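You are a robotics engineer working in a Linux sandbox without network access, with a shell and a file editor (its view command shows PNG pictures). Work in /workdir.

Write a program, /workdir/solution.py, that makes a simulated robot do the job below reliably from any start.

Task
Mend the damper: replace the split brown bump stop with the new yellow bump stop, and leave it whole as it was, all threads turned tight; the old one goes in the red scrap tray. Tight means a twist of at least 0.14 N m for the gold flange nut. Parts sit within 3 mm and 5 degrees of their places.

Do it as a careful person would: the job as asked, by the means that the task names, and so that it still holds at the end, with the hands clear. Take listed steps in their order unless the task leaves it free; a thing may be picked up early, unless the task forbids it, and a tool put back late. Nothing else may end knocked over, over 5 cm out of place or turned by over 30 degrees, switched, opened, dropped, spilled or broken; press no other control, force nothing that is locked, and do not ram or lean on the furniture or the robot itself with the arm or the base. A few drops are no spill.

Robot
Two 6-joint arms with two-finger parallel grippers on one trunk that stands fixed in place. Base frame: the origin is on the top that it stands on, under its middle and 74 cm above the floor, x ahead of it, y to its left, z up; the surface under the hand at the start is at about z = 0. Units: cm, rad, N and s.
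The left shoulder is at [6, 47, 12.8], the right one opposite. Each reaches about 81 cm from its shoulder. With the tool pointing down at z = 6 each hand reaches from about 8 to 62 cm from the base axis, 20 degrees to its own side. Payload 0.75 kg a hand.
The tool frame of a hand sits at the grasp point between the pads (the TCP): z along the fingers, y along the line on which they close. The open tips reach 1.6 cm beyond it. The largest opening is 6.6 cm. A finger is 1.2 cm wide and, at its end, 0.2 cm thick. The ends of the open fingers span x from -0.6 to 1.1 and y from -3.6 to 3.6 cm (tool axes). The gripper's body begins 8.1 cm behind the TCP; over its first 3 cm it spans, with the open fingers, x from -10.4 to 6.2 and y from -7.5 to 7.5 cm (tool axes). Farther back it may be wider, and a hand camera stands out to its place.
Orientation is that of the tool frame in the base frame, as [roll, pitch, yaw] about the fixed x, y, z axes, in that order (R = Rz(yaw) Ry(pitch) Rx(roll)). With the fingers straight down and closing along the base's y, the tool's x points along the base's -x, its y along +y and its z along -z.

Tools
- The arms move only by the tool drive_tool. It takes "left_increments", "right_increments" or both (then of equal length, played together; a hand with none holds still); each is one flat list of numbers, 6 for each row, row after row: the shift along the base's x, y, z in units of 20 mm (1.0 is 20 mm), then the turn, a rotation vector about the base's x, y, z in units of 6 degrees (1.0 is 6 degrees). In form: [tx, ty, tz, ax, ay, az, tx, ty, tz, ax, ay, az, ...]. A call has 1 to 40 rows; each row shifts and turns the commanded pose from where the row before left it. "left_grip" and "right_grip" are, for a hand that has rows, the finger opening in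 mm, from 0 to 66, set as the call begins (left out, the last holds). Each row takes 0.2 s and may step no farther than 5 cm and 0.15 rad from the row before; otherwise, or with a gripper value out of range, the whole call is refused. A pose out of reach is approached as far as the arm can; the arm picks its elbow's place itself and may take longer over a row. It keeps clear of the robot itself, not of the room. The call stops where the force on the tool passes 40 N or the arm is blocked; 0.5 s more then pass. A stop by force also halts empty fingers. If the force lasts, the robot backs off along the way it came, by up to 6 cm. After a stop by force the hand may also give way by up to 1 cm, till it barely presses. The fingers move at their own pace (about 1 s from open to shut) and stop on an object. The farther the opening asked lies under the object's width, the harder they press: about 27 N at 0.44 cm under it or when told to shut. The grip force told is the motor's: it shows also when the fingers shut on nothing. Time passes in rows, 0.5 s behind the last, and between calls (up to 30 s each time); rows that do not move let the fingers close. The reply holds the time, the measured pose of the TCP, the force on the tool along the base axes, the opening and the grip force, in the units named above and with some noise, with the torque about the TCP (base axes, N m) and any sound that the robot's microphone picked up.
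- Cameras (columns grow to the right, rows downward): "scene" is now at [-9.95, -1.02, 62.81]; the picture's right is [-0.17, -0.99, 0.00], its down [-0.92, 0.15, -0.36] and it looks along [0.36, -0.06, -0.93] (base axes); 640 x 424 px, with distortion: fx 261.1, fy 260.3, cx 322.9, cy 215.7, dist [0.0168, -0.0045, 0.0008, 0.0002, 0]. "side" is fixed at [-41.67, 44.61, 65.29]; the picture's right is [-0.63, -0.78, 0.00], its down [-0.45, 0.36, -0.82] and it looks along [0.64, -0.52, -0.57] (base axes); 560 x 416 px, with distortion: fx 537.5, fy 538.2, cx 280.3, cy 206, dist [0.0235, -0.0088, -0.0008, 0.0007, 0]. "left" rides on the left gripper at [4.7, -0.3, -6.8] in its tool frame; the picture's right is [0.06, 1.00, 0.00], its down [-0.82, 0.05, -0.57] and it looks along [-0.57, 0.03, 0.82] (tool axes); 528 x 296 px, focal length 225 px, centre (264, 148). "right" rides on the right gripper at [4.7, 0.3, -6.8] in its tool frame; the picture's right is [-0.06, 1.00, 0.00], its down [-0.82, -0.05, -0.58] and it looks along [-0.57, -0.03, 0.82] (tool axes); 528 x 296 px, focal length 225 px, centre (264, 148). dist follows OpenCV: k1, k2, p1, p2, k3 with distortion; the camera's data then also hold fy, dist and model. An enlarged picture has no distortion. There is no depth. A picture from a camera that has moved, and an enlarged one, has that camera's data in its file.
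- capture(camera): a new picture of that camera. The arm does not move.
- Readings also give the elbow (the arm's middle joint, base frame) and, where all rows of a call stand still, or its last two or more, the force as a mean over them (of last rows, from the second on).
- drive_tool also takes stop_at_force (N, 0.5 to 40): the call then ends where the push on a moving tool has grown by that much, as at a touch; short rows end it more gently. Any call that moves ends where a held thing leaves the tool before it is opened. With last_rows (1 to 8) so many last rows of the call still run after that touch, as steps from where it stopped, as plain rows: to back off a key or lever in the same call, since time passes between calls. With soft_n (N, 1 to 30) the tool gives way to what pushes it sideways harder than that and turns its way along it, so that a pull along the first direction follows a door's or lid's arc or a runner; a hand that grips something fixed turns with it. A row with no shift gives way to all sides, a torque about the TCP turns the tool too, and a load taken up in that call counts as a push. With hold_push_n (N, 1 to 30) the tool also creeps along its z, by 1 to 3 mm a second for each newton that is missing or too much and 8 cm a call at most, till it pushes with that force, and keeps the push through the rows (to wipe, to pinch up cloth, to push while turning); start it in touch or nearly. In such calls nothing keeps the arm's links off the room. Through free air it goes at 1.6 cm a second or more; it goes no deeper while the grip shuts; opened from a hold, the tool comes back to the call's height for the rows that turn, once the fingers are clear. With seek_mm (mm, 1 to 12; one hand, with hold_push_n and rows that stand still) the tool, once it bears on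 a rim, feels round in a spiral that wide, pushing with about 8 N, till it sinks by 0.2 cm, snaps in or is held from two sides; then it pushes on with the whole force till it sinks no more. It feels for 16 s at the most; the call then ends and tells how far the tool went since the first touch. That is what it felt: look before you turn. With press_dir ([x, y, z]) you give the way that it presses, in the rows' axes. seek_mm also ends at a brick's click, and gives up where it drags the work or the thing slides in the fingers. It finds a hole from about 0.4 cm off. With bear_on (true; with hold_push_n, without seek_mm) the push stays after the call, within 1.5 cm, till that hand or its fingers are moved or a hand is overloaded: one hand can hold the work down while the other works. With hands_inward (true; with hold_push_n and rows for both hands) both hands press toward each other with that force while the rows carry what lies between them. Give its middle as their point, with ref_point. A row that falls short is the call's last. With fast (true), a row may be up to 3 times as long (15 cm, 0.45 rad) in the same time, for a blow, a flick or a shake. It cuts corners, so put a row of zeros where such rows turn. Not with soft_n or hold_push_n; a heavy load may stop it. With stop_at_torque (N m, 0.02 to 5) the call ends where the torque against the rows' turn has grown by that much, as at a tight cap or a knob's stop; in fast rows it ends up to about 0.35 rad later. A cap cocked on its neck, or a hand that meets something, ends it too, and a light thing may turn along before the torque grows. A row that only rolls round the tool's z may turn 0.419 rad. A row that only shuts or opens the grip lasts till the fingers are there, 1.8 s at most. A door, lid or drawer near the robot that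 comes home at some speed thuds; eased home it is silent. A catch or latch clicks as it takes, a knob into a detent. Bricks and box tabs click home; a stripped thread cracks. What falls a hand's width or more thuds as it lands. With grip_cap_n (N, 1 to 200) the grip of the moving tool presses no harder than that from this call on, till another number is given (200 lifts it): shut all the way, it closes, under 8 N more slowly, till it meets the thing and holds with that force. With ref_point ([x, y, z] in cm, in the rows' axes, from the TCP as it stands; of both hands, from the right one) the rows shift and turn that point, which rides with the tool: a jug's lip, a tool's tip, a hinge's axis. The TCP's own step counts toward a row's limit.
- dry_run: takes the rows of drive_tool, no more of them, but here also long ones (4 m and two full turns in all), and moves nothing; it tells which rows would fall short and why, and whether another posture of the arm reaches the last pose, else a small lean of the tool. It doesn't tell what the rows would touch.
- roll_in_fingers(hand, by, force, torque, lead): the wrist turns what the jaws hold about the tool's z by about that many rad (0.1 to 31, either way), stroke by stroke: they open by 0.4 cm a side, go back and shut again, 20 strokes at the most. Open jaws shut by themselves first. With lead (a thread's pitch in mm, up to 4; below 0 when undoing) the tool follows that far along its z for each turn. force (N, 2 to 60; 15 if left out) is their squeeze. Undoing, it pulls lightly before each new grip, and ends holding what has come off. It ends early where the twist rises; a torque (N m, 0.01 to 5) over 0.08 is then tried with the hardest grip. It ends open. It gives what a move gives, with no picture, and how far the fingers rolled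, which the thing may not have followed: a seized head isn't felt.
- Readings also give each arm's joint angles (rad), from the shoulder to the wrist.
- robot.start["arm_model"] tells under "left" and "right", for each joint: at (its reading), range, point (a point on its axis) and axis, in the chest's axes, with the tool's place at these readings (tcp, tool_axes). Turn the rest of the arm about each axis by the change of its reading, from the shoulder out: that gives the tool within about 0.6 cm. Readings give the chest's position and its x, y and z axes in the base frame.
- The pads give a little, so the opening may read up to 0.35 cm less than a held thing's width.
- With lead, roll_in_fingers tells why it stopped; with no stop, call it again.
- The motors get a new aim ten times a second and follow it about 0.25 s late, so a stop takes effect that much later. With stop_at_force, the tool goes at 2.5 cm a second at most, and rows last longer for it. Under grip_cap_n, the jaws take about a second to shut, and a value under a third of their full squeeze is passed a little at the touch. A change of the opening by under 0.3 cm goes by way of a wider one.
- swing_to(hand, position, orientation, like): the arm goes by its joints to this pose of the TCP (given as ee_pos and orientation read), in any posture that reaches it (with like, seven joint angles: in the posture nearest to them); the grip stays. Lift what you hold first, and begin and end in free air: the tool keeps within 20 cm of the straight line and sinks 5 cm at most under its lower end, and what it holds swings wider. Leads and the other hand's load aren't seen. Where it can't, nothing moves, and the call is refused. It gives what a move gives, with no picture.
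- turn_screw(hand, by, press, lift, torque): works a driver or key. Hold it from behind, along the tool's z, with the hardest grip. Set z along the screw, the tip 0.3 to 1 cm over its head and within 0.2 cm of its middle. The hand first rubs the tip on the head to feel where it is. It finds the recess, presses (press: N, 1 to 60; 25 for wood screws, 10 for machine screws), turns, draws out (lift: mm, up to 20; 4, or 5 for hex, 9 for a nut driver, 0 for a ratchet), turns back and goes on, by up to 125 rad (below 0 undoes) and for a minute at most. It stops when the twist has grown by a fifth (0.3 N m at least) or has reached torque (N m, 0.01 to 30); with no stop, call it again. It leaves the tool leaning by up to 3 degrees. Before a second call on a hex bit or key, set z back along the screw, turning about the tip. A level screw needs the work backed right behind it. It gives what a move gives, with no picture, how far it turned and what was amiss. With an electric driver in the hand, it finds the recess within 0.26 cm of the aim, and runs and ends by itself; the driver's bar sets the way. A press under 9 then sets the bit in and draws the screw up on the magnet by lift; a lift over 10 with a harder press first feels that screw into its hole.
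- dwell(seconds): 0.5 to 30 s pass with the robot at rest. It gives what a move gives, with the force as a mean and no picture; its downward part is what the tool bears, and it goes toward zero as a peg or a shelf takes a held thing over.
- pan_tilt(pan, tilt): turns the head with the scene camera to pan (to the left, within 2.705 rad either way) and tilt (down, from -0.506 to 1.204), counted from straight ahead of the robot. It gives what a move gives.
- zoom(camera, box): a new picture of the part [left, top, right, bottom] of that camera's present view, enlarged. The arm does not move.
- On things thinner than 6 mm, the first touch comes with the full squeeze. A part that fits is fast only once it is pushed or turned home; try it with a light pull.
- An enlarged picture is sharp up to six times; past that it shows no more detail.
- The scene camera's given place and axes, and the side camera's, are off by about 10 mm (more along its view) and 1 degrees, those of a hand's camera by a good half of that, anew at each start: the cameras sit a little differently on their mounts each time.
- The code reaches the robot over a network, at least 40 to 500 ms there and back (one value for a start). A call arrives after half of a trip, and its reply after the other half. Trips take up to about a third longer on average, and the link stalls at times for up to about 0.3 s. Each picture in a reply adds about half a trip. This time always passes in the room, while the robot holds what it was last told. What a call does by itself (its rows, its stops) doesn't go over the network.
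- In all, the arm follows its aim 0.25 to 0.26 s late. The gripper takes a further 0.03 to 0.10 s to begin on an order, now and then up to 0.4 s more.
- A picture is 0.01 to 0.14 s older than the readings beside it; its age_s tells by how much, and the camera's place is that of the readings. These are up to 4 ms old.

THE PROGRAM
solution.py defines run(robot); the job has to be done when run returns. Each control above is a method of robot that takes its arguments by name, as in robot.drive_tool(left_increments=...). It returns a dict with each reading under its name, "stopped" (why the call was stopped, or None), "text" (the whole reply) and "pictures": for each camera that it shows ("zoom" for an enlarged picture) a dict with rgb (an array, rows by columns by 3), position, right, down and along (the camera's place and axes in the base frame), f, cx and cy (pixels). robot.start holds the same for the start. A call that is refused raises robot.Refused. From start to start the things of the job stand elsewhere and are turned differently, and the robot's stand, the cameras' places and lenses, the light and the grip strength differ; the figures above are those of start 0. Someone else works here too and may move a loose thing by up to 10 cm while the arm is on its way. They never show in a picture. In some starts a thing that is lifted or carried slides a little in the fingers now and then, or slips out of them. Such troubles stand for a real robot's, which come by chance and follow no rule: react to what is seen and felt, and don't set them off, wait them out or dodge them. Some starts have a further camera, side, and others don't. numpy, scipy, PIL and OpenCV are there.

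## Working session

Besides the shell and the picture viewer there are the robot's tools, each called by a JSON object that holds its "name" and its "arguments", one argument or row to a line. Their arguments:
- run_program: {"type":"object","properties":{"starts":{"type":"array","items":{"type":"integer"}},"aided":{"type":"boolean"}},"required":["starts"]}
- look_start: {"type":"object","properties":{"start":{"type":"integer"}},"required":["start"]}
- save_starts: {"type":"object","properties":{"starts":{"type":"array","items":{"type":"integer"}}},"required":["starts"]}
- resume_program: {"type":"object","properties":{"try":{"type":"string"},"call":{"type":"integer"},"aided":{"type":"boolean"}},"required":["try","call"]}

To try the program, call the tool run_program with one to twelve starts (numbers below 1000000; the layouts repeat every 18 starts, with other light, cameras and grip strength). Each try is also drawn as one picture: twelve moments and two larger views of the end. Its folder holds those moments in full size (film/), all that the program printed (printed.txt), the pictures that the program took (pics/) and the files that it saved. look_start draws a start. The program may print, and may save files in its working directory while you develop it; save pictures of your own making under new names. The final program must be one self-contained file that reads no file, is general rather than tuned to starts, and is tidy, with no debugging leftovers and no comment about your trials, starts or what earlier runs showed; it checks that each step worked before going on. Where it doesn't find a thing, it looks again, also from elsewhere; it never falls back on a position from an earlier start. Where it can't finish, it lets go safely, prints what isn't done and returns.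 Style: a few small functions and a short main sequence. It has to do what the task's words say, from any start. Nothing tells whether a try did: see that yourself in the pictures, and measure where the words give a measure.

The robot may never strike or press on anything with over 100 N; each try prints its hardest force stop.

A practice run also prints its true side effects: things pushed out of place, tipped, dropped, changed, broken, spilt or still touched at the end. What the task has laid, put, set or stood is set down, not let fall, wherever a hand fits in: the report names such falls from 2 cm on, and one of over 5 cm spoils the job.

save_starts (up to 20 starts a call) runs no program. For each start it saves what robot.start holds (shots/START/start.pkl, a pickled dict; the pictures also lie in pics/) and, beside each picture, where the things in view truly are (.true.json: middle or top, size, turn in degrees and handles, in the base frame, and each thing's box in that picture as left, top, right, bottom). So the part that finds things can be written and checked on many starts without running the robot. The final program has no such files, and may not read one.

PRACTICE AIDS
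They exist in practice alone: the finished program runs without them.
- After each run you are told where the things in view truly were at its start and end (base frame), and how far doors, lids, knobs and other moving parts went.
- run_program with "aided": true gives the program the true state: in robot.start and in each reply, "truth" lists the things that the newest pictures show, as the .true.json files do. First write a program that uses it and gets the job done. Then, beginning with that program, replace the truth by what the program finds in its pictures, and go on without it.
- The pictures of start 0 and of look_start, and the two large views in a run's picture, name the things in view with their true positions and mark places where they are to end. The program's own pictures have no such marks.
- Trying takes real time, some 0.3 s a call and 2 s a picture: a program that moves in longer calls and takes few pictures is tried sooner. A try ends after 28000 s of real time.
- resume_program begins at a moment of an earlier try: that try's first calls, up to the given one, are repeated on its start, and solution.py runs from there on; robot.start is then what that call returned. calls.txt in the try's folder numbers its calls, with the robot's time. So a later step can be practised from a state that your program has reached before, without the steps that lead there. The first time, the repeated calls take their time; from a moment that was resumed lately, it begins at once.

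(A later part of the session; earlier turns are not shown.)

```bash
        """An enlarged picture of what lies within `radius` of a point."""
        view = View(self.plain)
        view.camera = self.tool @ self.mounting @ self.correction
        picture = self.robot.zoom(camera=self.side, box=frame_for(view, point, radius))["pictures"]["zoom"]
        screens = bodies(finger_shape(float(self.reading("opening"))), self.tool)
        if self.load and past_load:
            screens += bodies(self.load.shape, self.tool @ self.held)
        return View(picture, self.correction, screens)

    def check_load(self):
        """See how the part now sits in the fingers; tells whether it was seen."""
        part, guess = self.load, self.tool @ self.held
        view = self.look(part.middle(guess), part.span + 1.5, past_load=False)
        at, support = part.fit(view, guess, reach=min(part.height / 2, 1.5), tilt=part.height)
        if support > SURE:
            self.held = inv(self.tool) @ at
        return support > SURE

    def calibrate(self):
        """Find where the camera really sits, from how the fingers appear in it."""
        self.open(WIDE)
        for share_out in (1, 0.6, 0.2):
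            self.travel(pose(self.home[:3, 3] * [1, share_out, 1]) @ DOWN, 2)
            view = View(self.robot.zoom(camera=self.side, box=[114, 60, 414, 228])["pictures"]["zoom"])
            shape = finger_shape(float(self.reading("opening")))
            fingers, support = locate(view, shape, self.tool, 2.2, 2.0, tilt=0.6, turn=0.6)
            if support > 0.8:
                self.correction = inv(view.camera) @ self.tool @ inv(fingers) @ view.camera
                return self.go_home()
        raise Trouble(f"the {self.side} camera does not show its fingers")
E
python3 - <<'E'
def sub(path, *pairs):
    s = open(path).read()
    for a, b in pairs:
        assert s.count(a) == 1, (path, a, s.count(a))
        s = s.replace(a, b)
    open(path, 'w').write(s)
sub('/workdir/src/c_vision.py', ("# ---------------------------------------------------------------- seeing\n", "# ---------------------------------------------------------------- seeing\n\nSURE = 0.6      # the share of a shape's edges that a picture has to bear out\n\n"))
s = open('/workdir/src/e_find.py').read()
s = s[:s.index("def red_tray")] + '''def patches(mask, narrowest):
    """The outlines of a mask's patches, the largest first, without what is narrower than so many cm."""
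    mask = cv2.morphologyEx(mask.astype(np.uint8), cv2.MORPH_OPEN, np.ones((int(narrowest / CELL),) * 2))
    contours = cv2.findContours(mask, cv2.RETR_EXTERNAL, cv2.CHAIN_APPROX_NONE)[0]
    return [GRID[c[:, 0, 1], c[:, 0, 0]].astype(np.float32) for c in sorted(contours, key=len, reverse=True)]


def red_tray(view):
    """The pose of the tray, if enough of it is in sight."""
    for patch in patches(colour_maps(view, TRAY_RIM)["red"], 0.75):
        middle, size, angle = cv2.minAreaRect(patch)
        if np.all(np.abs(np.sort(size) - TRAY_SIZE) < 3):
            return pose((*middle, 0)) @ spin(angle + 90 * (size[0] > size[1]))
    return None


def things_behind(view, x):
    """Points on the large things beyond x, such as the leaflet, taken to be tall and to lean back."""
    maps = colour_maps(view, 0)
    feet = [foot for patch in patches(~maps["bench"] & ~maps["red"] & (GRID[..., 0] > x), 6) for foot in patch[::8]]
    return np.reshape([(foot[0] + z / 2, foot[1], z) for foot in feet if foot[0] < 45 for z in range(0, 28, 4)], (-1, 3))


def room_on_bench(view):
    """For each cell, how far the bare bench reaches around it."""
    bare = cv2.medianBlur(colour_maps(view, 0)["bench"].astype(np.uint8), 3)
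    return cv2.distanceTransform(bare, cv2.DIST_L2, 3) * CELL
'''
s = s.replace("found[:4]", "found[:5]")
open('/workdir/src/e_find.py', 'w').write(s)
E
cat > src/f_parts.py <<'E'


# ---------------------------------------------------------------- the damper and its parts

# Where the fingers take a part: the height on its axis, how far that lies ahead of the TCP,
# the width there, and the turns about its axis at which they fit.
Grip = namedtuple("Grip", "height ahead width yaws")
ANY_YAW = range(0, 360, 15)


class Part:
    """A part of the damper: how it looks, where it sits on the rod and how the fingers take it."""

    def __init__(self, name, shape, colour, *, seat, height, span, period, grips, rests, slack):
        self.name, self.shape, self.colour = name, shape, colour
        self.seat, self.height, self.span = seat, height, span      # span: its largest radius
        self.period = period        # the turn after which it looks the same; 0 if it is round
        self.grips = grips          # for when it is upright, and for when it is not
        self.rests = rests          # the tilts at which it lies still
        self.slack = slack          # from how far beyond such a tilt it settles into it
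        self.place = rise(seat)     # its pose on the damper
        self.at = None              # its pose where it was last seen on the bench

    def middle(self, at):
        return carry(at, UP * self.height / 2)

    def grip_for(self, at):
        return self.grips[int(slant(at) > 40)]

    def resting(self, bench, turn):
        """Its pose when, turned so, it touches the bench over the origin of a frame on it."""
        lowest = np.vstack(bodies(self.shape, turn))[:, 2].min()
        return bench @ pose(-np.r_[self.middle(turn)[:2], lowest]) @ turn

    def fit(self, view, guess, reach, tilt=1.5, any_turn=False):
        turns = np.arange(-self.period / 2, self.period / 2, 10) if any_turn and self.period else (0,)
        return locate(view, self.shape, guess, reach, min(reach, 1.5), turns, tilt, 10 if self.period else 0.1)

    def sight(self, view, guess, reach, **options):
        at, support = self.fit(view, guess, reach, **options)
        if support < SURE:
            raise Trouble(f"the {self.name} is not where it should be")
        return at

    def identify(self, view, bench, reach):
        """Its pose if it lies, in any way, within `reach` of the origin of a frame on the bench; else None."""
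        best = (SURE, None)
        for tilt in self.rests:
            yaws = range(0, 360 if tilt % 180 else self.period or 1, 10)
            guesses = [self.resting(bench, spin(yaw) @ tip(tilt)) for yaw in yaws]
            start = self.middle(guesses[0])

            def grounded(at):
                return view.on_level(view.pixel(self.middle(at)), start[2])

            shift = grounded(match(view, self.shape, guesses, reach)) - start
            at = match(view, self.shape, [nudged(guess, shift) for guess in guesses], 0.8)
            at, support = refine(view, self.shape, at, 4 if tilt else 1.5, 10 if self.period else 0.1)
            shift = grounded(at) - self.middle(at)
            score = support + 0.1 * (tilt == 0 and support > SURE)
            if score > best[0] and norm(shift) < 0.1 * norm(view.eye - start):
                best = (score, nudged(at, shift))
        return best[1]


class Damper:
    """The stand and the parts on it, the topmost first. Each hand has its own idea of where it is."""

    def __init__(self, parts):
        self.parts, self.frames = list(parts), {}

    def shape(self, without=None):
        layers = [(blank(part.shape) if part is without or part.shape is nut_shape else part.shape, part.place)
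                  for part in self.parts]
        top = max([part.seat + part.height for part in self.parts], default=1.8)
        rod = [(rod_shape(top), np.eye(4))] if top < ROD_TIP - 0.5 else []
        return stack(*rod, *layers, (foot_shape, np.eye(4)))

    def sight(self, hand, reach=0.8, tilt=1.5, without=None):
        """Look where the damper stands; gives the picture."""
        frame, shape = self.frames[hand], self.shape(without)
        view = hand.look(carry(frame, UP * 7), 5.5 + reach)
        if reach > 2:
            frame, reach, tilt = locate(view, shape, frame, reach, 2.0)[0], 1.2, 6
        frame, support = locate(view, shape, frame, reach, reach / 2, (-5, 0, 5) if tilt > 3 else (0,), tilt, 2 * tilt)
        if support < SURE:
            raise Trouble(f"the {hand.side} hand does not see the damper")
        self.frames[hand] = frame
        return view

    def meet(self, hand, lookout):
        """A thorough sight of the damper, which also shows how far the hand's readings are off the level."""
        for reach in (5, 2.5):
            hand.travel(self.frames[hand] @ lookout, 0.5)
            self.sight(hand, reach)
        hand.level = self.frames[hand] @ spin(-heading(self.frames[hand]))
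        hand.level[:2, 3] = 0

    def inspect(self, hand, part):
        """Measure how high and how turned a part sits on the rod."""
        view, frame = self.sight(hand, without=part), self.frames[hand]
        at = inv(frame) @ part.sight(view, frame @ part.place, reach=0.6, tilt=0.4, any_turn=part.period < 90)
        eye, middle = carry(inv(frame), view.eye), part.middle(at)
        on_axis = eye - (middle - eye) * (eye[:2] @ (middle - eye)[:2]) / norm((middle - eye)[:2]) ** 2
        part.place = rise(on_axis[2] - part.height / 2) @ spin(heading(at))

    def recheck(self, hand, part):
        """See afresh whether a part is on the rod, and where."""
        frame, part.at = self.frames[hand], None
        self.parts = [other for other in self.parts if other is not part]
        hand.travel(frame @ rise(CLEAR + 3) @ DOWN, 0.5)
        view = hand.look(carry(frame, UP * 7), 7)
        for height in np.arange(part.seat, ROD_TIP, 1.5):
            at, support = part.fit(view, frame @ rise(height), 1.5, any_turn=True)
            place = inv(frame) @ at
            if support > 0.75 and norm(place[:2, 3]) < 1.3 and part.seat - 1 < place[2, 3] < ROD_TIP + 1:
                part.place = rise(place[2, 3]) @ spin(heading(place))
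                self.parts.insert(0, part)
                self.sight(hand, 1.8)
                return self.inspect(hand, part)
E
cat > src/g_job.py <<'E'


# ---------------------------------------------------------------- handling the parts

PITCH = 0.15            # of the rod's thread
ON_TIP = 11.35          # the height of the nut when it lies free on the rod's tip
MIDDLE = np.array([18.0, 0.0, 0.0])
POLE = np.vstack([ring(5, 9, count=12)] + [ring(2.5, z, (2 - z / 4.5, 0), count=8) for z in range(12, 36, 3)])


class Bench:
    """The robot at its bench: what is where, and how to move a part from place to place."""

    def __init__(self, robot):
        self.head, self.left, self.right = Head(robot), Hand(robot, "left"), Hand(robot, "right")
        stop = dict(seat=1.8, height=5.5, span=2.3, period=0, rests=(0, 79, 180), slack=12,
                    grips=(Grip(4.5, 0.2, 4.6, ANY_YAW), Grip(4.4, 0.8, 4.6, ANY_YAW)))
        self.old = Part("brown stop", stop_shape, "brown", **stop)
        self.new = Part("yellow stop", stop_shape, "yellow", **stop)
        self.mount = Part("mount", mount_shape, "pale", seat=8.0, height=2.4, span=5.6, period=180, rests=(0, 180),
                          slack=80, grips=(Grip(1.6, 1.0, 4.8, (0, 180)), Grip(0.4, 0.7, 5.2, (90, 270))))
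        self.nut = Part("nut", nut_shape, "yellow", seat=10.4, height=1.1, span=1.1, period=60, rests=(0, 107, 180),
                        slack=45, grips=(Grip(0.8, 1.25, 1.7, range(0, 360, 60)), Grip(0.1, 1.1, 2.2, ANY_YAW)))
        self.damper = Damper([self.nut, self.mount, self.old])
        self.tray = self.backdrop = None

    def other(self, hand):
        return self.left if hand is self.right else self.right

    def eyes(self):
        """Cameras to search with: the head's first, then each hand's from several places."""
        yield self.head
        for hand in (self.right, self.left):
            hand.go_home()
        yield self.head
        for hand in (self.right, self.left):
            for x, y, yaw in ((14, 14, 0), (24, 20, 90), (24, 12, 170), (20, 10, -90), (14, 0, 0)):
                side = np.sign(hand.shoulder[1])
                hand.travel(pose((x, y * side, 25)) @ spin(yaw * side) @ DOWN, 2)
                yield hand
            hand.go_home()

    def search(self, name, colour, z, radius, span, identify):
        """Look for a patch of colour in whose close-up `identify` finds a pose."""
        for eye in self.eyes():
            for spot in spots(eye.look(MIDDLE, 32), colour, z, radius, span):
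                at = identify(eye.look(spot, span + 4), spot)
                if at is not None:
                    return at
        raise Trouble(f"the {name} is nowhere to be seen")

    def find_damper(self):
        def identify(view, spot):
            at, support = locate(view, damper.shape(), pose(spot * FLAT), 3, 0, range(-90, 90, 15), 2)
            return pose(view.on_level(view.pixel(at[:3, 3]), 0)) @ spin(heading(at)) if support > SURE else None

        damper = self.damper
        seen = damper.frames[self.right] = self.search("damper", "pale", 5, 4, 7.5, identify)
        damper.meet(self.right, rise(22) @ DOWN)
        true = damper.frames[self.right]
        self.head.calibrate(carry(seen, UP * 9), carry(true, UP * 9))
        damper.frames[self.left] = pose(carry(true, UP * 9) * FLAT) @ spin(heading(true))

    def find(self, part):
        part.at = self.search(part.name, part.colour, part.height * 0.6, part.grips[0].width / 2, part.span + 1,
                              lambda view, spot: part.identify(view, self.right.bench(spot), 2.5))

    def find_tray(self):
        for eye in self.eyes():
            tray = red_tray(eye.look(MIDDLE, 32))
            if tray is not None:
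                self.tray = tray
                return
        raise Trouble("the red tray is nowhere to be seen")

    def obstacles(self, hand, part):
        """Points on everything that a hand has to keep clear of while it works on a part."""
        things = [POLE, self.backdrop, *bodies(tray_shape, self.tray)]
        for other in (self.old, self.new, self.mount, self.nut):
            if other is not part and other.at is not None:
                things += [body[::6] for body in bodies(other.shape, other.at)]
        if part not in self.damper.parts:
            things += [body[::1 + len(body) // 24] for body in bodies(self.damper.shape(), self.damper.frames[hand])]
        return np.vstack(things)

    def free_spot(self, hand, then=None):
        """A place with room on the bench, near the damper, that this hand reaches and `then` another."""
        def away(point):
            return norm(GRID - point[:2], axis=2)

        room, damper = room_on_bench(self.head.look(MIDDLE, 32)), away(self.damper.frames[hand][:3, 3])
        cost = 0.2 * damper - np.minimum(room, 10) + 3 * np.maximum(hand.load.span + 2 - room, 0)
        cost += np.maximum(16 - damper, 0) + np.maximum(18 - away(np.zeros(2)), 0) + np.maximum(5 - GRID[..., 0], 0)
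        for each in {hand, then or hand}:
            off = abs(away(each.shoulder) - 38)
            cost += 0.3 * np.maximum(off - 8, 0) + 3 * np.maximum(off - 15, 0)
        return hand.bench(np.r_[GRID[np.unravel_index(cost.argmin(), cost.shape)], 0])

    def choose_grasp(self, hand, part, at):
        """The tool's pose on a part, as nearly from the part's top as there is room for, and its cost."""
        grip, around, options = part.grip_for(at), self.obstacles(hand, part), []
        for yaw, lean in product(grip.yaws, range(-180, 180, 5)):
            grasp = spin(yaw) @ rise(grip.height) @ tip(lean) @ DOWN @ rise(-grip.ahead)
            tool = at @ grasp
            if slant(tool @ DOWN) < (55 if slant(at) > 40 else 40):
                lopsided = max(0, abs(tool[2, 1]) - 0.12)
                options.append((grasp, abs(lean) + 1000 * lopsided + hand.awkwardness(tool, grip.width + 2, around)))
        return min(options, key=lambda option: option[1])

    def choose_rest(self, hand, spot):
        """The pose to set the held part down in: as near to upright as the hand can turn it there."""
        part, around, options = hand.load, self.obstacles(hand, hand.load), []
        hinge = unit(hand.held[1, :3] * FLAT)
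        for rest, off, way in product(part.rests, range(0, part.slack + 1, 4), (1, -1)):
            at = part.resting(np.eye(4), pose(turn=hinge * np.radians(way * (rest + off))))
            if slant(at @ inv(hand.held) @ DOWN) < 75:
                for goal in (spot @ spin(yaw) @ at for yaw in ANY_YAW):
                    cost = hand.awkwardness(goal @ inv(hand.held), hand.grip.width + 1.6, around)
                    options.append((goal, 4 * rest + 3 * off + cost))
        return min(options, key=lambda option: option[1])[0]

    def lift(self, hand, part):
        """Take hold of a part that lies on the bench."""
        self.other(hand).go_home()
        hand.open(part.span * 2 + 1.6)
        hand.travel(part.at @ self.choose_grasp(hand, part, part.at)[0] @ rise(-9), 0.5)
        self.survey(hand, part, part.at, 3)
        grasp = self.choose_grasp(hand, part, part.at)[0]
        for back, reach in ((8, 2), (4.5, 1.2), (1.5, 1)):
            hand.travel(part.at @ grasp @ rise(-back), 0.3)
            part.at = part.sight(hand.look(part.middle(part.at), part.span + 2), part.at, reach)
        hand.move(part.at @ grasp, 0.12, pace=1)
        hand.close_on(part, part.at)
        part.at = None

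    def survey(self, hand, part, guess, reach):
        """See how a part lies on the bench near a pose."""
        middle = part.middle(guess)
        part.at = part.identify(hand.look(middle, part.span + reach + 1), hand.bench(middle), reach)
        if part.at is None:
            raise Trouble(f"the {part.name} is not where it should be")

    def set_down(self, hand, spot):
        """Lower the held part till it rests on a spot, let go, and see how it lies."""
        part = hand.load
        for height in (8, 3):
            goal = self.choose_rest(hand, spot)
            hand.travel(nudged(goal, UP * height) @ inv(hand.held), 0.5)
            hand.check_load()
        for _ in range(6):
            if hand.press(-UP) < 0.1:
                break
        at = hand.tool @ hand.held
        if hand.lowest(hand.tool) > spot[2, 3] + 2:
            raise Trouble(f"something is in the way of the {part.name}")
        if part is self.mount and 20 < slant(goal) < 100:
            self.ease_over(hand, at)
        hand.let_go()
        hand.drive(hand.tool[:3, 2] * -6)
        self.survey(hand, part, nudged(at, (hand.tool @ rise(6) @ hand.held - at)[:3, 3]), 2)

    def ease_over(self, hand, at):
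        """With a light grip, let a part that stands on one end swing down flat between the fingers."""
        radius, away, hand.load = hand.load.span, -unit(at[:3, 2] * FLAT), None
        tilts = np.radians(np.linspace(slant(at), 12, 6))
        hand.drive(rest=4, grip_cap_n=5)
        for a, b in zip(tilts, tilts[1:]):
            arc = radius * (1.3 * away * (np.cos(b) - np.cos(a)) + UP * (np.sin(b) - np.sin(a)))
            hand.drive(np.r_[arc, np.cross(away, UP) * (a - b) * 0.6], pace=0.3)
        hand.drive(grip_cap_n=200)

    def fetch(self, hand, part):
        """Get a part from the bench into a hand, if need be after righting it or bringing it into reach."""
        for _ in range(5):
            if part.at is None:
                self.find(part)
            helper = min((hand, self.other(hand)),
                         key=lambda each: self.choose_grasp(each, part, part.at)[1] + 500 * (each is not hand))
            self.lift(helper, part)
            if helper is hand and (part is self.old or slant(DOWN @ hand.held) < (4 if part is self.nut else 13)):
                return
            helper.travel(nudged(helper.tool, UP * 6))
            self.set_down(helper, self.free_spot(helper, then=hand))
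        raise Trouble(f"the {part.name} cannot be taken upright")

    def take_off(self, hand, part):
        """Draw a part off the rod."""
        damper = self.damper
        self.other(hand).go_home()
        grasp = part.place @ self.choose_grasp(hand, part, damper.frames[hand] @ part.place)[0]
        hand.open(WIDE)
        damper.meet(hand, grasp @ rise(min(grasp[2, 3] - 19, -8)))
        for back, reach in ((5, 1.0), (2, 1.0)):
            hand.move(damper.frames[hand] @ grasp @ rise(-back), 0.15 + back / 15, pace=1)
            damper.sight(hand, reach)
        hand.move(damper.frames[hand] @ grasp, 0.15, pace=1)
        hand.close_on(part, damper.frames[hand] @ part.place)
        damper.parts.remove(part)
        hand.drive(UP * (CLEAR - 1 - part.place[2, 3]), pace=0.5, soft_n=2)

    def put_on(self, hand, part):
        """Thread the held part onto the rod and lower it as far as it goes."""
        damper, end = self.damper, ON_TIP if part is self.nut else part.seat

        def place():
            return inv(damper.frames[hand]) @ hand.tool @ hand.held

        def centred(height):
            return damper.frames[hand] @ rise(height) @ spin(yaw) @ inv(hand.held)

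        hand.travel(damper.frames[hand] @ rise(CLEAR + (DOWN @ hand.held)[2, 3] * -1) @ DOWN, 0.5)
        self.check_hold(hand)
        damper.sight(hand, 1.8, tilt=2.5)
        if part is self.nut:
            hand.roll(-WRIST - hand.wrist)
        yaw = heading(place()) - (wrap(heading(place()), 180) if part is self.mount else 0)
        for _ in range(4):
            hand.move(centred(ROD_TIP + 0.7), 0.1, pace=1)
            self.check_hold(hand)
            damper.sight(hand, tilt=1)
            if norm(place()[:2, 3]) < 0.13:
                break
        stalls = 0
        while stalls < 3:
            sunk = hand.press(-UP, 6, 1.6, gap(hand.tool, centred(place()[2, 3])))
            if sunk < 0.3 and place()[2, 3] > end + 0.35:
                self.check_hold(hand)
            if sunk < 0.3 and place()[2, 3] > end + 0.35:
                stalls += 1
                hand.press(-UP, 6, 4, seek_mm=3)
            damper.sight(hand, tilt=0.5)
            if sunk < 0.1 and place()[2, 3] < end + 0.35:
                part.place = rise(place()[2, 3]) @ spin(heading(place()))
                return
        raise Trouble(f"the {part.name} does not go onto the rod")

    def check_hold(self, hand):
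        """Make sure that the held part sits well enough in the fingers to go onto the rod."""
        offset, tilt = (0.3, 7) if hand.load is self.nut else (2, 20)
        if not hand.check_load() or norm(hand.held[:2, 3]) > offset or slant(DOWN @ hand.held) > tilt:
            raise Trouble(f"the {hand.load.name} has slid in the fingers")
E
cat > src/h_mend.py <<'E'


# ---------------------------------------------------------------- the job

TIGHT, FIRM = 0.155, 0.18   # the least twist (N m) that is accepted, and the twist aimed at
TRIES = 6


class Job(Bench):
    """The work on the nut, and the steps of the job."""

    def over_nut(self):
        hand, damper = self.right, self.damper
        hand.open(2.8)
        for height in (9, 5):
            hand.travel(damper.frames[hand] @ rise(self.nut.place[2, 3] + height) @ DOWN, 0.3)
            damper.sight(hand, 1.8)
        damper.inspect(hand, self.nut)

    def grip_nut(self, way):
        """Take the nut on the rod by its flats, with the wrist wound back for a stroke (1 tightens, -1 undoes)."""
        hand, nut, grip = self.right, self.nut, self.nut.grips[0]
        hand.open(2.8)
        for looks in range(5):
            at = self.damper.frames[hand] @ nut.place
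            now = heading(inv(at) @ hand.tool @ DOWN)
            yaw = way * 60 * ((way * now + np.degrees(WRIST + way * hand.wrist) + 4) // 60)
            goal = at @ spin(yaw) @ rise(grip.height + grip.ahead) @ DOWN
            if looks and norm(gap(hand.tool, goal)[:3] * [1, 1, 0.7]) < 0.15 and abs(now - yaw) < 3:
                break
            if abs(now - yaw) > 10:
                hand.roll(np.radians(now - yaw))
            hand.move(goal, 0.1, pace=1)
            self.damper.inspect(hand, nut)
        hand.drive(rest=4, opening=0)
        if not hand.holds(grip):
            raise Trouble("the fingers missed the nut")

    def stroke(self, way, **options):
        """Turn the gripped nut as far as the wrist goes; tells whether it was stopped."""
        hand, before = self.right, self.right.wrist
        stopped = hand.roll(way * WRIST - before, **options)
        angle = hand.wrist - before
        height = np.clip(self.nut.place[2, 3] - PITCH * angle / 2 / np.pi, self.nut.seat, ON_TIP)
        self.nut.place = rise(height) @ spin(heading(self.nut.place) - np.degrees(angle))
        return stopped

    def unscrew(self):
        """Undo the nut till a light pull takes it off the rod."""
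        hand, nut = self.right, self.nut
        self.over_nut()
        for _ in range(14):
            self.grip_nut(-1)
            self.stroke(-1)
            if nut.place[2, 3] > ON_TIP - 0.1 and hand.press(UP) > 0.7:
                hand.close_on(nut, hand.tool @ rise(nut.grips[0].height + nut.grips[0].ahead) @ DOWN)
                return self.damper.parts.remove(nut)
        raise Trouble("the nut does not come off")

    def start_nut(self):
        """Give the nut on the rod's tip its first turn, and feel that the thread has caught."""
        self.stroke(1, hold_push_n=3, press_dir=[0, 0, -1])
        if self.right.press(UP, seconds=1.6) > 0.6:
            raise Trouble("the nut has not caught the thread")

    def tighten(self):
        """Run the nut down, then turn it on in small steps till the twist, less the wrist's own, is enough."""
        hand, nut, idle = self.right, self.nut, [0.03]
        for _ in range(16):
            self.grip_nut(1)
            if not self.stroke(1, swing=0.15, stop_at_torque=0.07):
                idle.append(hand.twist)
            elif nut.place[2, 3] > nut.seat + 0.25:
                self.stroke(-1)
            else:
                twists, peak = [0, 0], 0
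                while peak < FIRM and hand.wrist < WRIST and hand.holds(nut.grips[0]):
                    hand.roll(0.04, rest=4)
                    twists.append(hand.twist - max(np.median(idle), 0.02))
                    peak = max(peak, np.median(twists[-3:]))
                if peak >= TIGHT:
                    return
        raise Trouble("the nut does not get tight")

    def pick(self, hand, part):
        """Get a part into a hand, from wherever it is."""
        if part not in self.damper.parts:
            self.fetch(hand, part)
        elif part is self.nut:
            self.unscrew()
        else:
            self.take_off(hand, part)

    def fitted(self, part, degrees=2):
        """Whether a part was last seen in its place, or for the nut, on its thread."""
        if part not in self.damper.parts or part is self.nut:
            return part in self.damper.parts and part.place[2, 3] < ON_TIP - 0.08
        askew = abs(wrap(heading(part.place), 180)) if part is self.mount else 0
        return abs(part.place[2, 3] - part.seat) < 0.6 and askew < degrees

    def in_tray(self, part):
        if part in self.damper.parts:
            return False
        self.find_tray()
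        if part.at is None:
            self.find(part)
        return np.all(np.abs(carry(inv(self.tray), part.middle(part.at))[:2]) < np.array(TRAY_SIZE) / 2 - 1)

    def tray_floor(self, hand):
        """Go over the tray, and see from there where the middle of its floor is."""
        guess = hand.bench(self.tray[:3, 3]) @ spin(heading(self.tray))
        goal = self.choose_rest(hand, guess)
        hand.travel(nudged(goal, UP * CLEAR) @ inv(hand.held))
        view = hand.look(guess[:3, 3], 16)
        at, support = locate(view, tray_shape, guess, 4.5, 0, (-4, 0, 4))
        if support < 0.5:
            raise Trouble("the tray is not where it should be")
        return hand.bench(view.on_level(view.pixel(carry(at, UP * TRAY_RIM)), guess[2, 3] + TRAY_RIM)) @ rise(TRAY_FLOOR)

    def look_around(self, part):
        for hand in (self.left, self.right):
            hand.calibrate()
        self.backdrop = things_behind(self.head.look(MIDDLE, 32), MIDDLE[0] + 8)
        self.find_damper()
        self.right.go_home()
        self.find_tray()
        self.find(part)

    def lay_aside(self, part):
        self.pick(self.right, part)
        self.set_down(self.right, self.free_spot(self.right))

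    def scrap(self, part):
        if not self.in_tray(part):
            self.pick(self.left, part)
            self.set_down(self.left, self.tray_floor(self.left))
            self.left.go_home()
        if not self.in_tray(part):
            raise Trouble(f"the {part.name} is not in the tray")

    def refit(self, part):
        hand = self.right
        if not self.fitted(part):
            self.pick(hand, part)
            self.put_on(hand, part)
            if part is self.nut:
                self.start_nut()
            self.damper.parts.insert(0, part)
            hand.let_go()
            hand.move(self.damper.frames[hand] @ rise(CLEAR + 1) @ spin(heading(hand.tool @ DOWN)) @ DOWN, 0.5, pace=1)
            self.damper.inspect(hand, part)
        if not self.fitted(part):
            raise Trouble(f"the {part.name} is not in its place")
        if part is not self.nut:
            part.place = rise(part.seat)

    def screw_on(self, nut):
        self.refit(nut)
        self.over_nut()
        self.tighten()
        self.right.let_go()
        self.right.drive(UP * 5)
        self.over_nut()
        if nut.place[2, 3] > nut.seat + 0.25:
            raise Trouble("the nut is not on its seat")
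        self.damper.inspect(self.right, self.mount)
        if not self.fitted(self.mount, degrees=5):
            print("Not done: the mount has turned out of its place under the nut.")

    def draw_back(self):
        """Raise the hands, and set down what they hold."""
        for hand in (self.left, self.right):
            if not hand.load:
                hand.let_go()
            hand.drive(UP * max(CLEAR - hand.lowest(hand.tool), 0), pace=1, soft_n=3)
            if hand.load:
                self.set_down(hand, self.free_spot(hand))
            hand.go_home()

    def attempt(self, step, part):
        """Do a step; after a trouble, draw back, see anew where the part is, and try again."""
        for tried in range(TRIES):
            try:
                if tried:
                    self.draw_back()
                if tried and step != self.look_around:
                    self.right.open(WIDE)
                    self.damper.recheck(self.right, part)
                step(part)
                return True
            except (Trouble, self.right.robot.Refused) as trouble:
                print(f"{step.__name__}: {trouble}")
        return False


def run(robot):
    job = Job(robot)
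    steps = [(job.look_around, job.new), (job.lay_aside, job.nut), (job.lay_aside, job.mount), (job.scrap, job.old),
             (job.refit, job.new), (job.refit, job.mount), (job.screw_on, job.nut)]
    while steps and job.attempt(*steps[0]):
        steps.pop(0)
    for step, part in steps:
        print(f"Not done: {step.__name__.replace('_', ' ')} ({part.name})")
    try:
        job.draw_back()
    except (Trouble, robot.Refused) as trouble:
        print(f"Not done: drawing the hands back ({trouble})")
E
dev/build.sh && cat > dev/t7.py <<'E'
from dv import *
import glob, re
def pics(run):
    """zoom pictures of a run in order, with their call numbers"""
    calls=[l.split() for l in open(f'runs/{run}/calls.txt')]
    z=[int(c[0]) for c in calls if c[-1]=='zoom']
    fs=sorted(glob.glob(f'runs/{run}/pics/*_zoom.png'),key=lambda f:int(f.split('/')[-1].split('_')[0]))
    return dict(zip(z,fs))
class R: start=pickle.load(open('shots/0/start.pkl','rb'))
if __name__=='__main__':
    job=Job(R); ims=[]
    cases=[('020_start4',197,job.new,(-6.7,-12.9)),('020_start7',171,job.new,(9.7,-.7)),('020_start7',187,job.new,(9.7,-.7)),('020_start7',200,job.new,(9.7,-.7)),
       ('020_start4',170,job.new,(.1,-13.2)),('020_start4',165,job.new,(.1,-13.2)),('020_start4',209,job.new,(18,-10)),('020_start9',237,job.mount,(16,-27.9)),('020_start9',235,job.mount,(18,-10)),
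       ('020_start11',256,job.nut,(13,-13)),('020_start10',183,job.old,(22,12)),('020_start10',187,job.old,(23,13)),('020_start9',219,job.mount,(14,-26.5))]
    items=[(pics(r)[n],p,xy) for r,n,p,xy in cases]+[('runs/015_start0/pics/323_zoom.png',job.mount,(25.7,0)),('runs/015_start0/pics/322_zoom.png',job.mount,(25.7,0))]
    import sol
    _r=sol.refine
    def rf(*a):
        at,s=_r(*a); print(f'   {slant(at):.0f}:{s:.2f} z{part.middle(at)[2]:.1f}',end=''); return at,s
    sol.refine=rf
    for f,part,xy in items:
        v=View(loadpic(f)); t=time.time()
        at=part.identify(v,pose((*xy,0)),4)
        print('  ->',f[5:],part.name,None if at is None else (part.middle(at).round(1),round(slant(at))),f'{time.time()-t:.1f}s')
        ims.append(draw(v,part.shape,at if at is not None else pose((0,0,-999)),'',1))
    ims=[cv2.resize(i,(400,240)) for i in ims]; ims+=[ims[0]*0]*(-len(ims)%4)
    cv2.imwrite('pics/a.png',np.vstack([np.hstack(ims[i:i+4]) for i in range(0,len(ims),4)]))
E
python3 dev/t7.py
```

```text
   0:0.42 z0.3   80:0.88 z2.5   175:0.45 z5.6  -> 020_start4/pics/234_zoom.png yellow stop (array([ -6. , -11.4,   2.2]), 80) 1.3s
   2:0.40 z4.5   80:0.78 z-0.8   176:0.32 z3.0  -> 020_start7/pics/206_zoom.png yellow stop (array([ 9.3, -2.5,  2.2]), 80) 1.3s
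   0:0.50 z3.7   77:0.81 z3.4   178:0.39 z1.4  -> 020_start7/pics/223_zoom.png yellow stop (array([11.5,  0.9,  2.2]), 77) 0.9s
   0:0.48 z2.4   78:0.90 z2.6   178:0.30 z2.6  -> 020_start7/pics/237_zoom.png yellow stop (array([ 9.5, -0.7,  2.2]), 78) 0.8s
   1:0.92 z2.7   80:0.28 z2.5   164:0.57 z5.8  -> 020_start4/pics/205_zoom.png yellow stop (array([  1.1, -14.3,   2.8]), 1) 1.1s
   0:0.93 z2.9   84:0.24 z6.5   173:0.43 z11.7  -> 020_start4/pics/199_zoom.png yellow stop (array([  0.7, -11.7,   2.8]), 0) 1.3s
   0:0.42 z1.3   82:0.44 z-0.3   174:0.69 z3.7  -> 020_start4/pics/247_zoom.png yellow stop (array([ 18.3, -10.8,   2.8]), 174) 0.9s
   1:1.00 z-0.8   176:0.70 z-5.9  -> 020_start9/pics/275_zoom.png mount (array([ 17.3, -25. ,   1.2]), 1) 0.7s
   1:0.46 z-1.4   177:0.46 z-1.4  -> 020_start9/pics/273_zoom.png mount None 0.8s
   0:0.96 z1.1   107:0.67 z0.3   180:0.79 z-0.3  -> 020_start11/pics/296_zoom.png nut (array([ 13.3, -12.6,   0.6]), 0) 0.9s
   1:0.93 z0.3   77:0.51 z-0.0   179:0.47 z9.5  -> 020_start10/pics/217_zoom.png brown stop (array([19.3, 12.9,  2.8]), 1) 1.4s
   3:0.85 z2.8   80:0.36 z1.4   169:0.48 z1.3  -> 020_start10/pics/221_zoom.png brown stop (array([23.9, 14.2,  2.8]), 3) 0.9s
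   3:1.00 z2.7   178:0.72 z1.2  -> 020_start9/pics/256_zoom.png mount (array([ 13. , -26.7,   1.2]), 3) 0.5s
   1:0.53 z2.6   178:0.70 z1.0  -> 015_start0/pics/323_zoom.png mount (array([26.,  1.,  1.]), 178) 0.5s
   0:0.47 z1.1   178:0.73 z1.0  -> 015_start0/pics/322_zoom.png mount (array([26.,  1.,  1.]), 178) 0.5s
```

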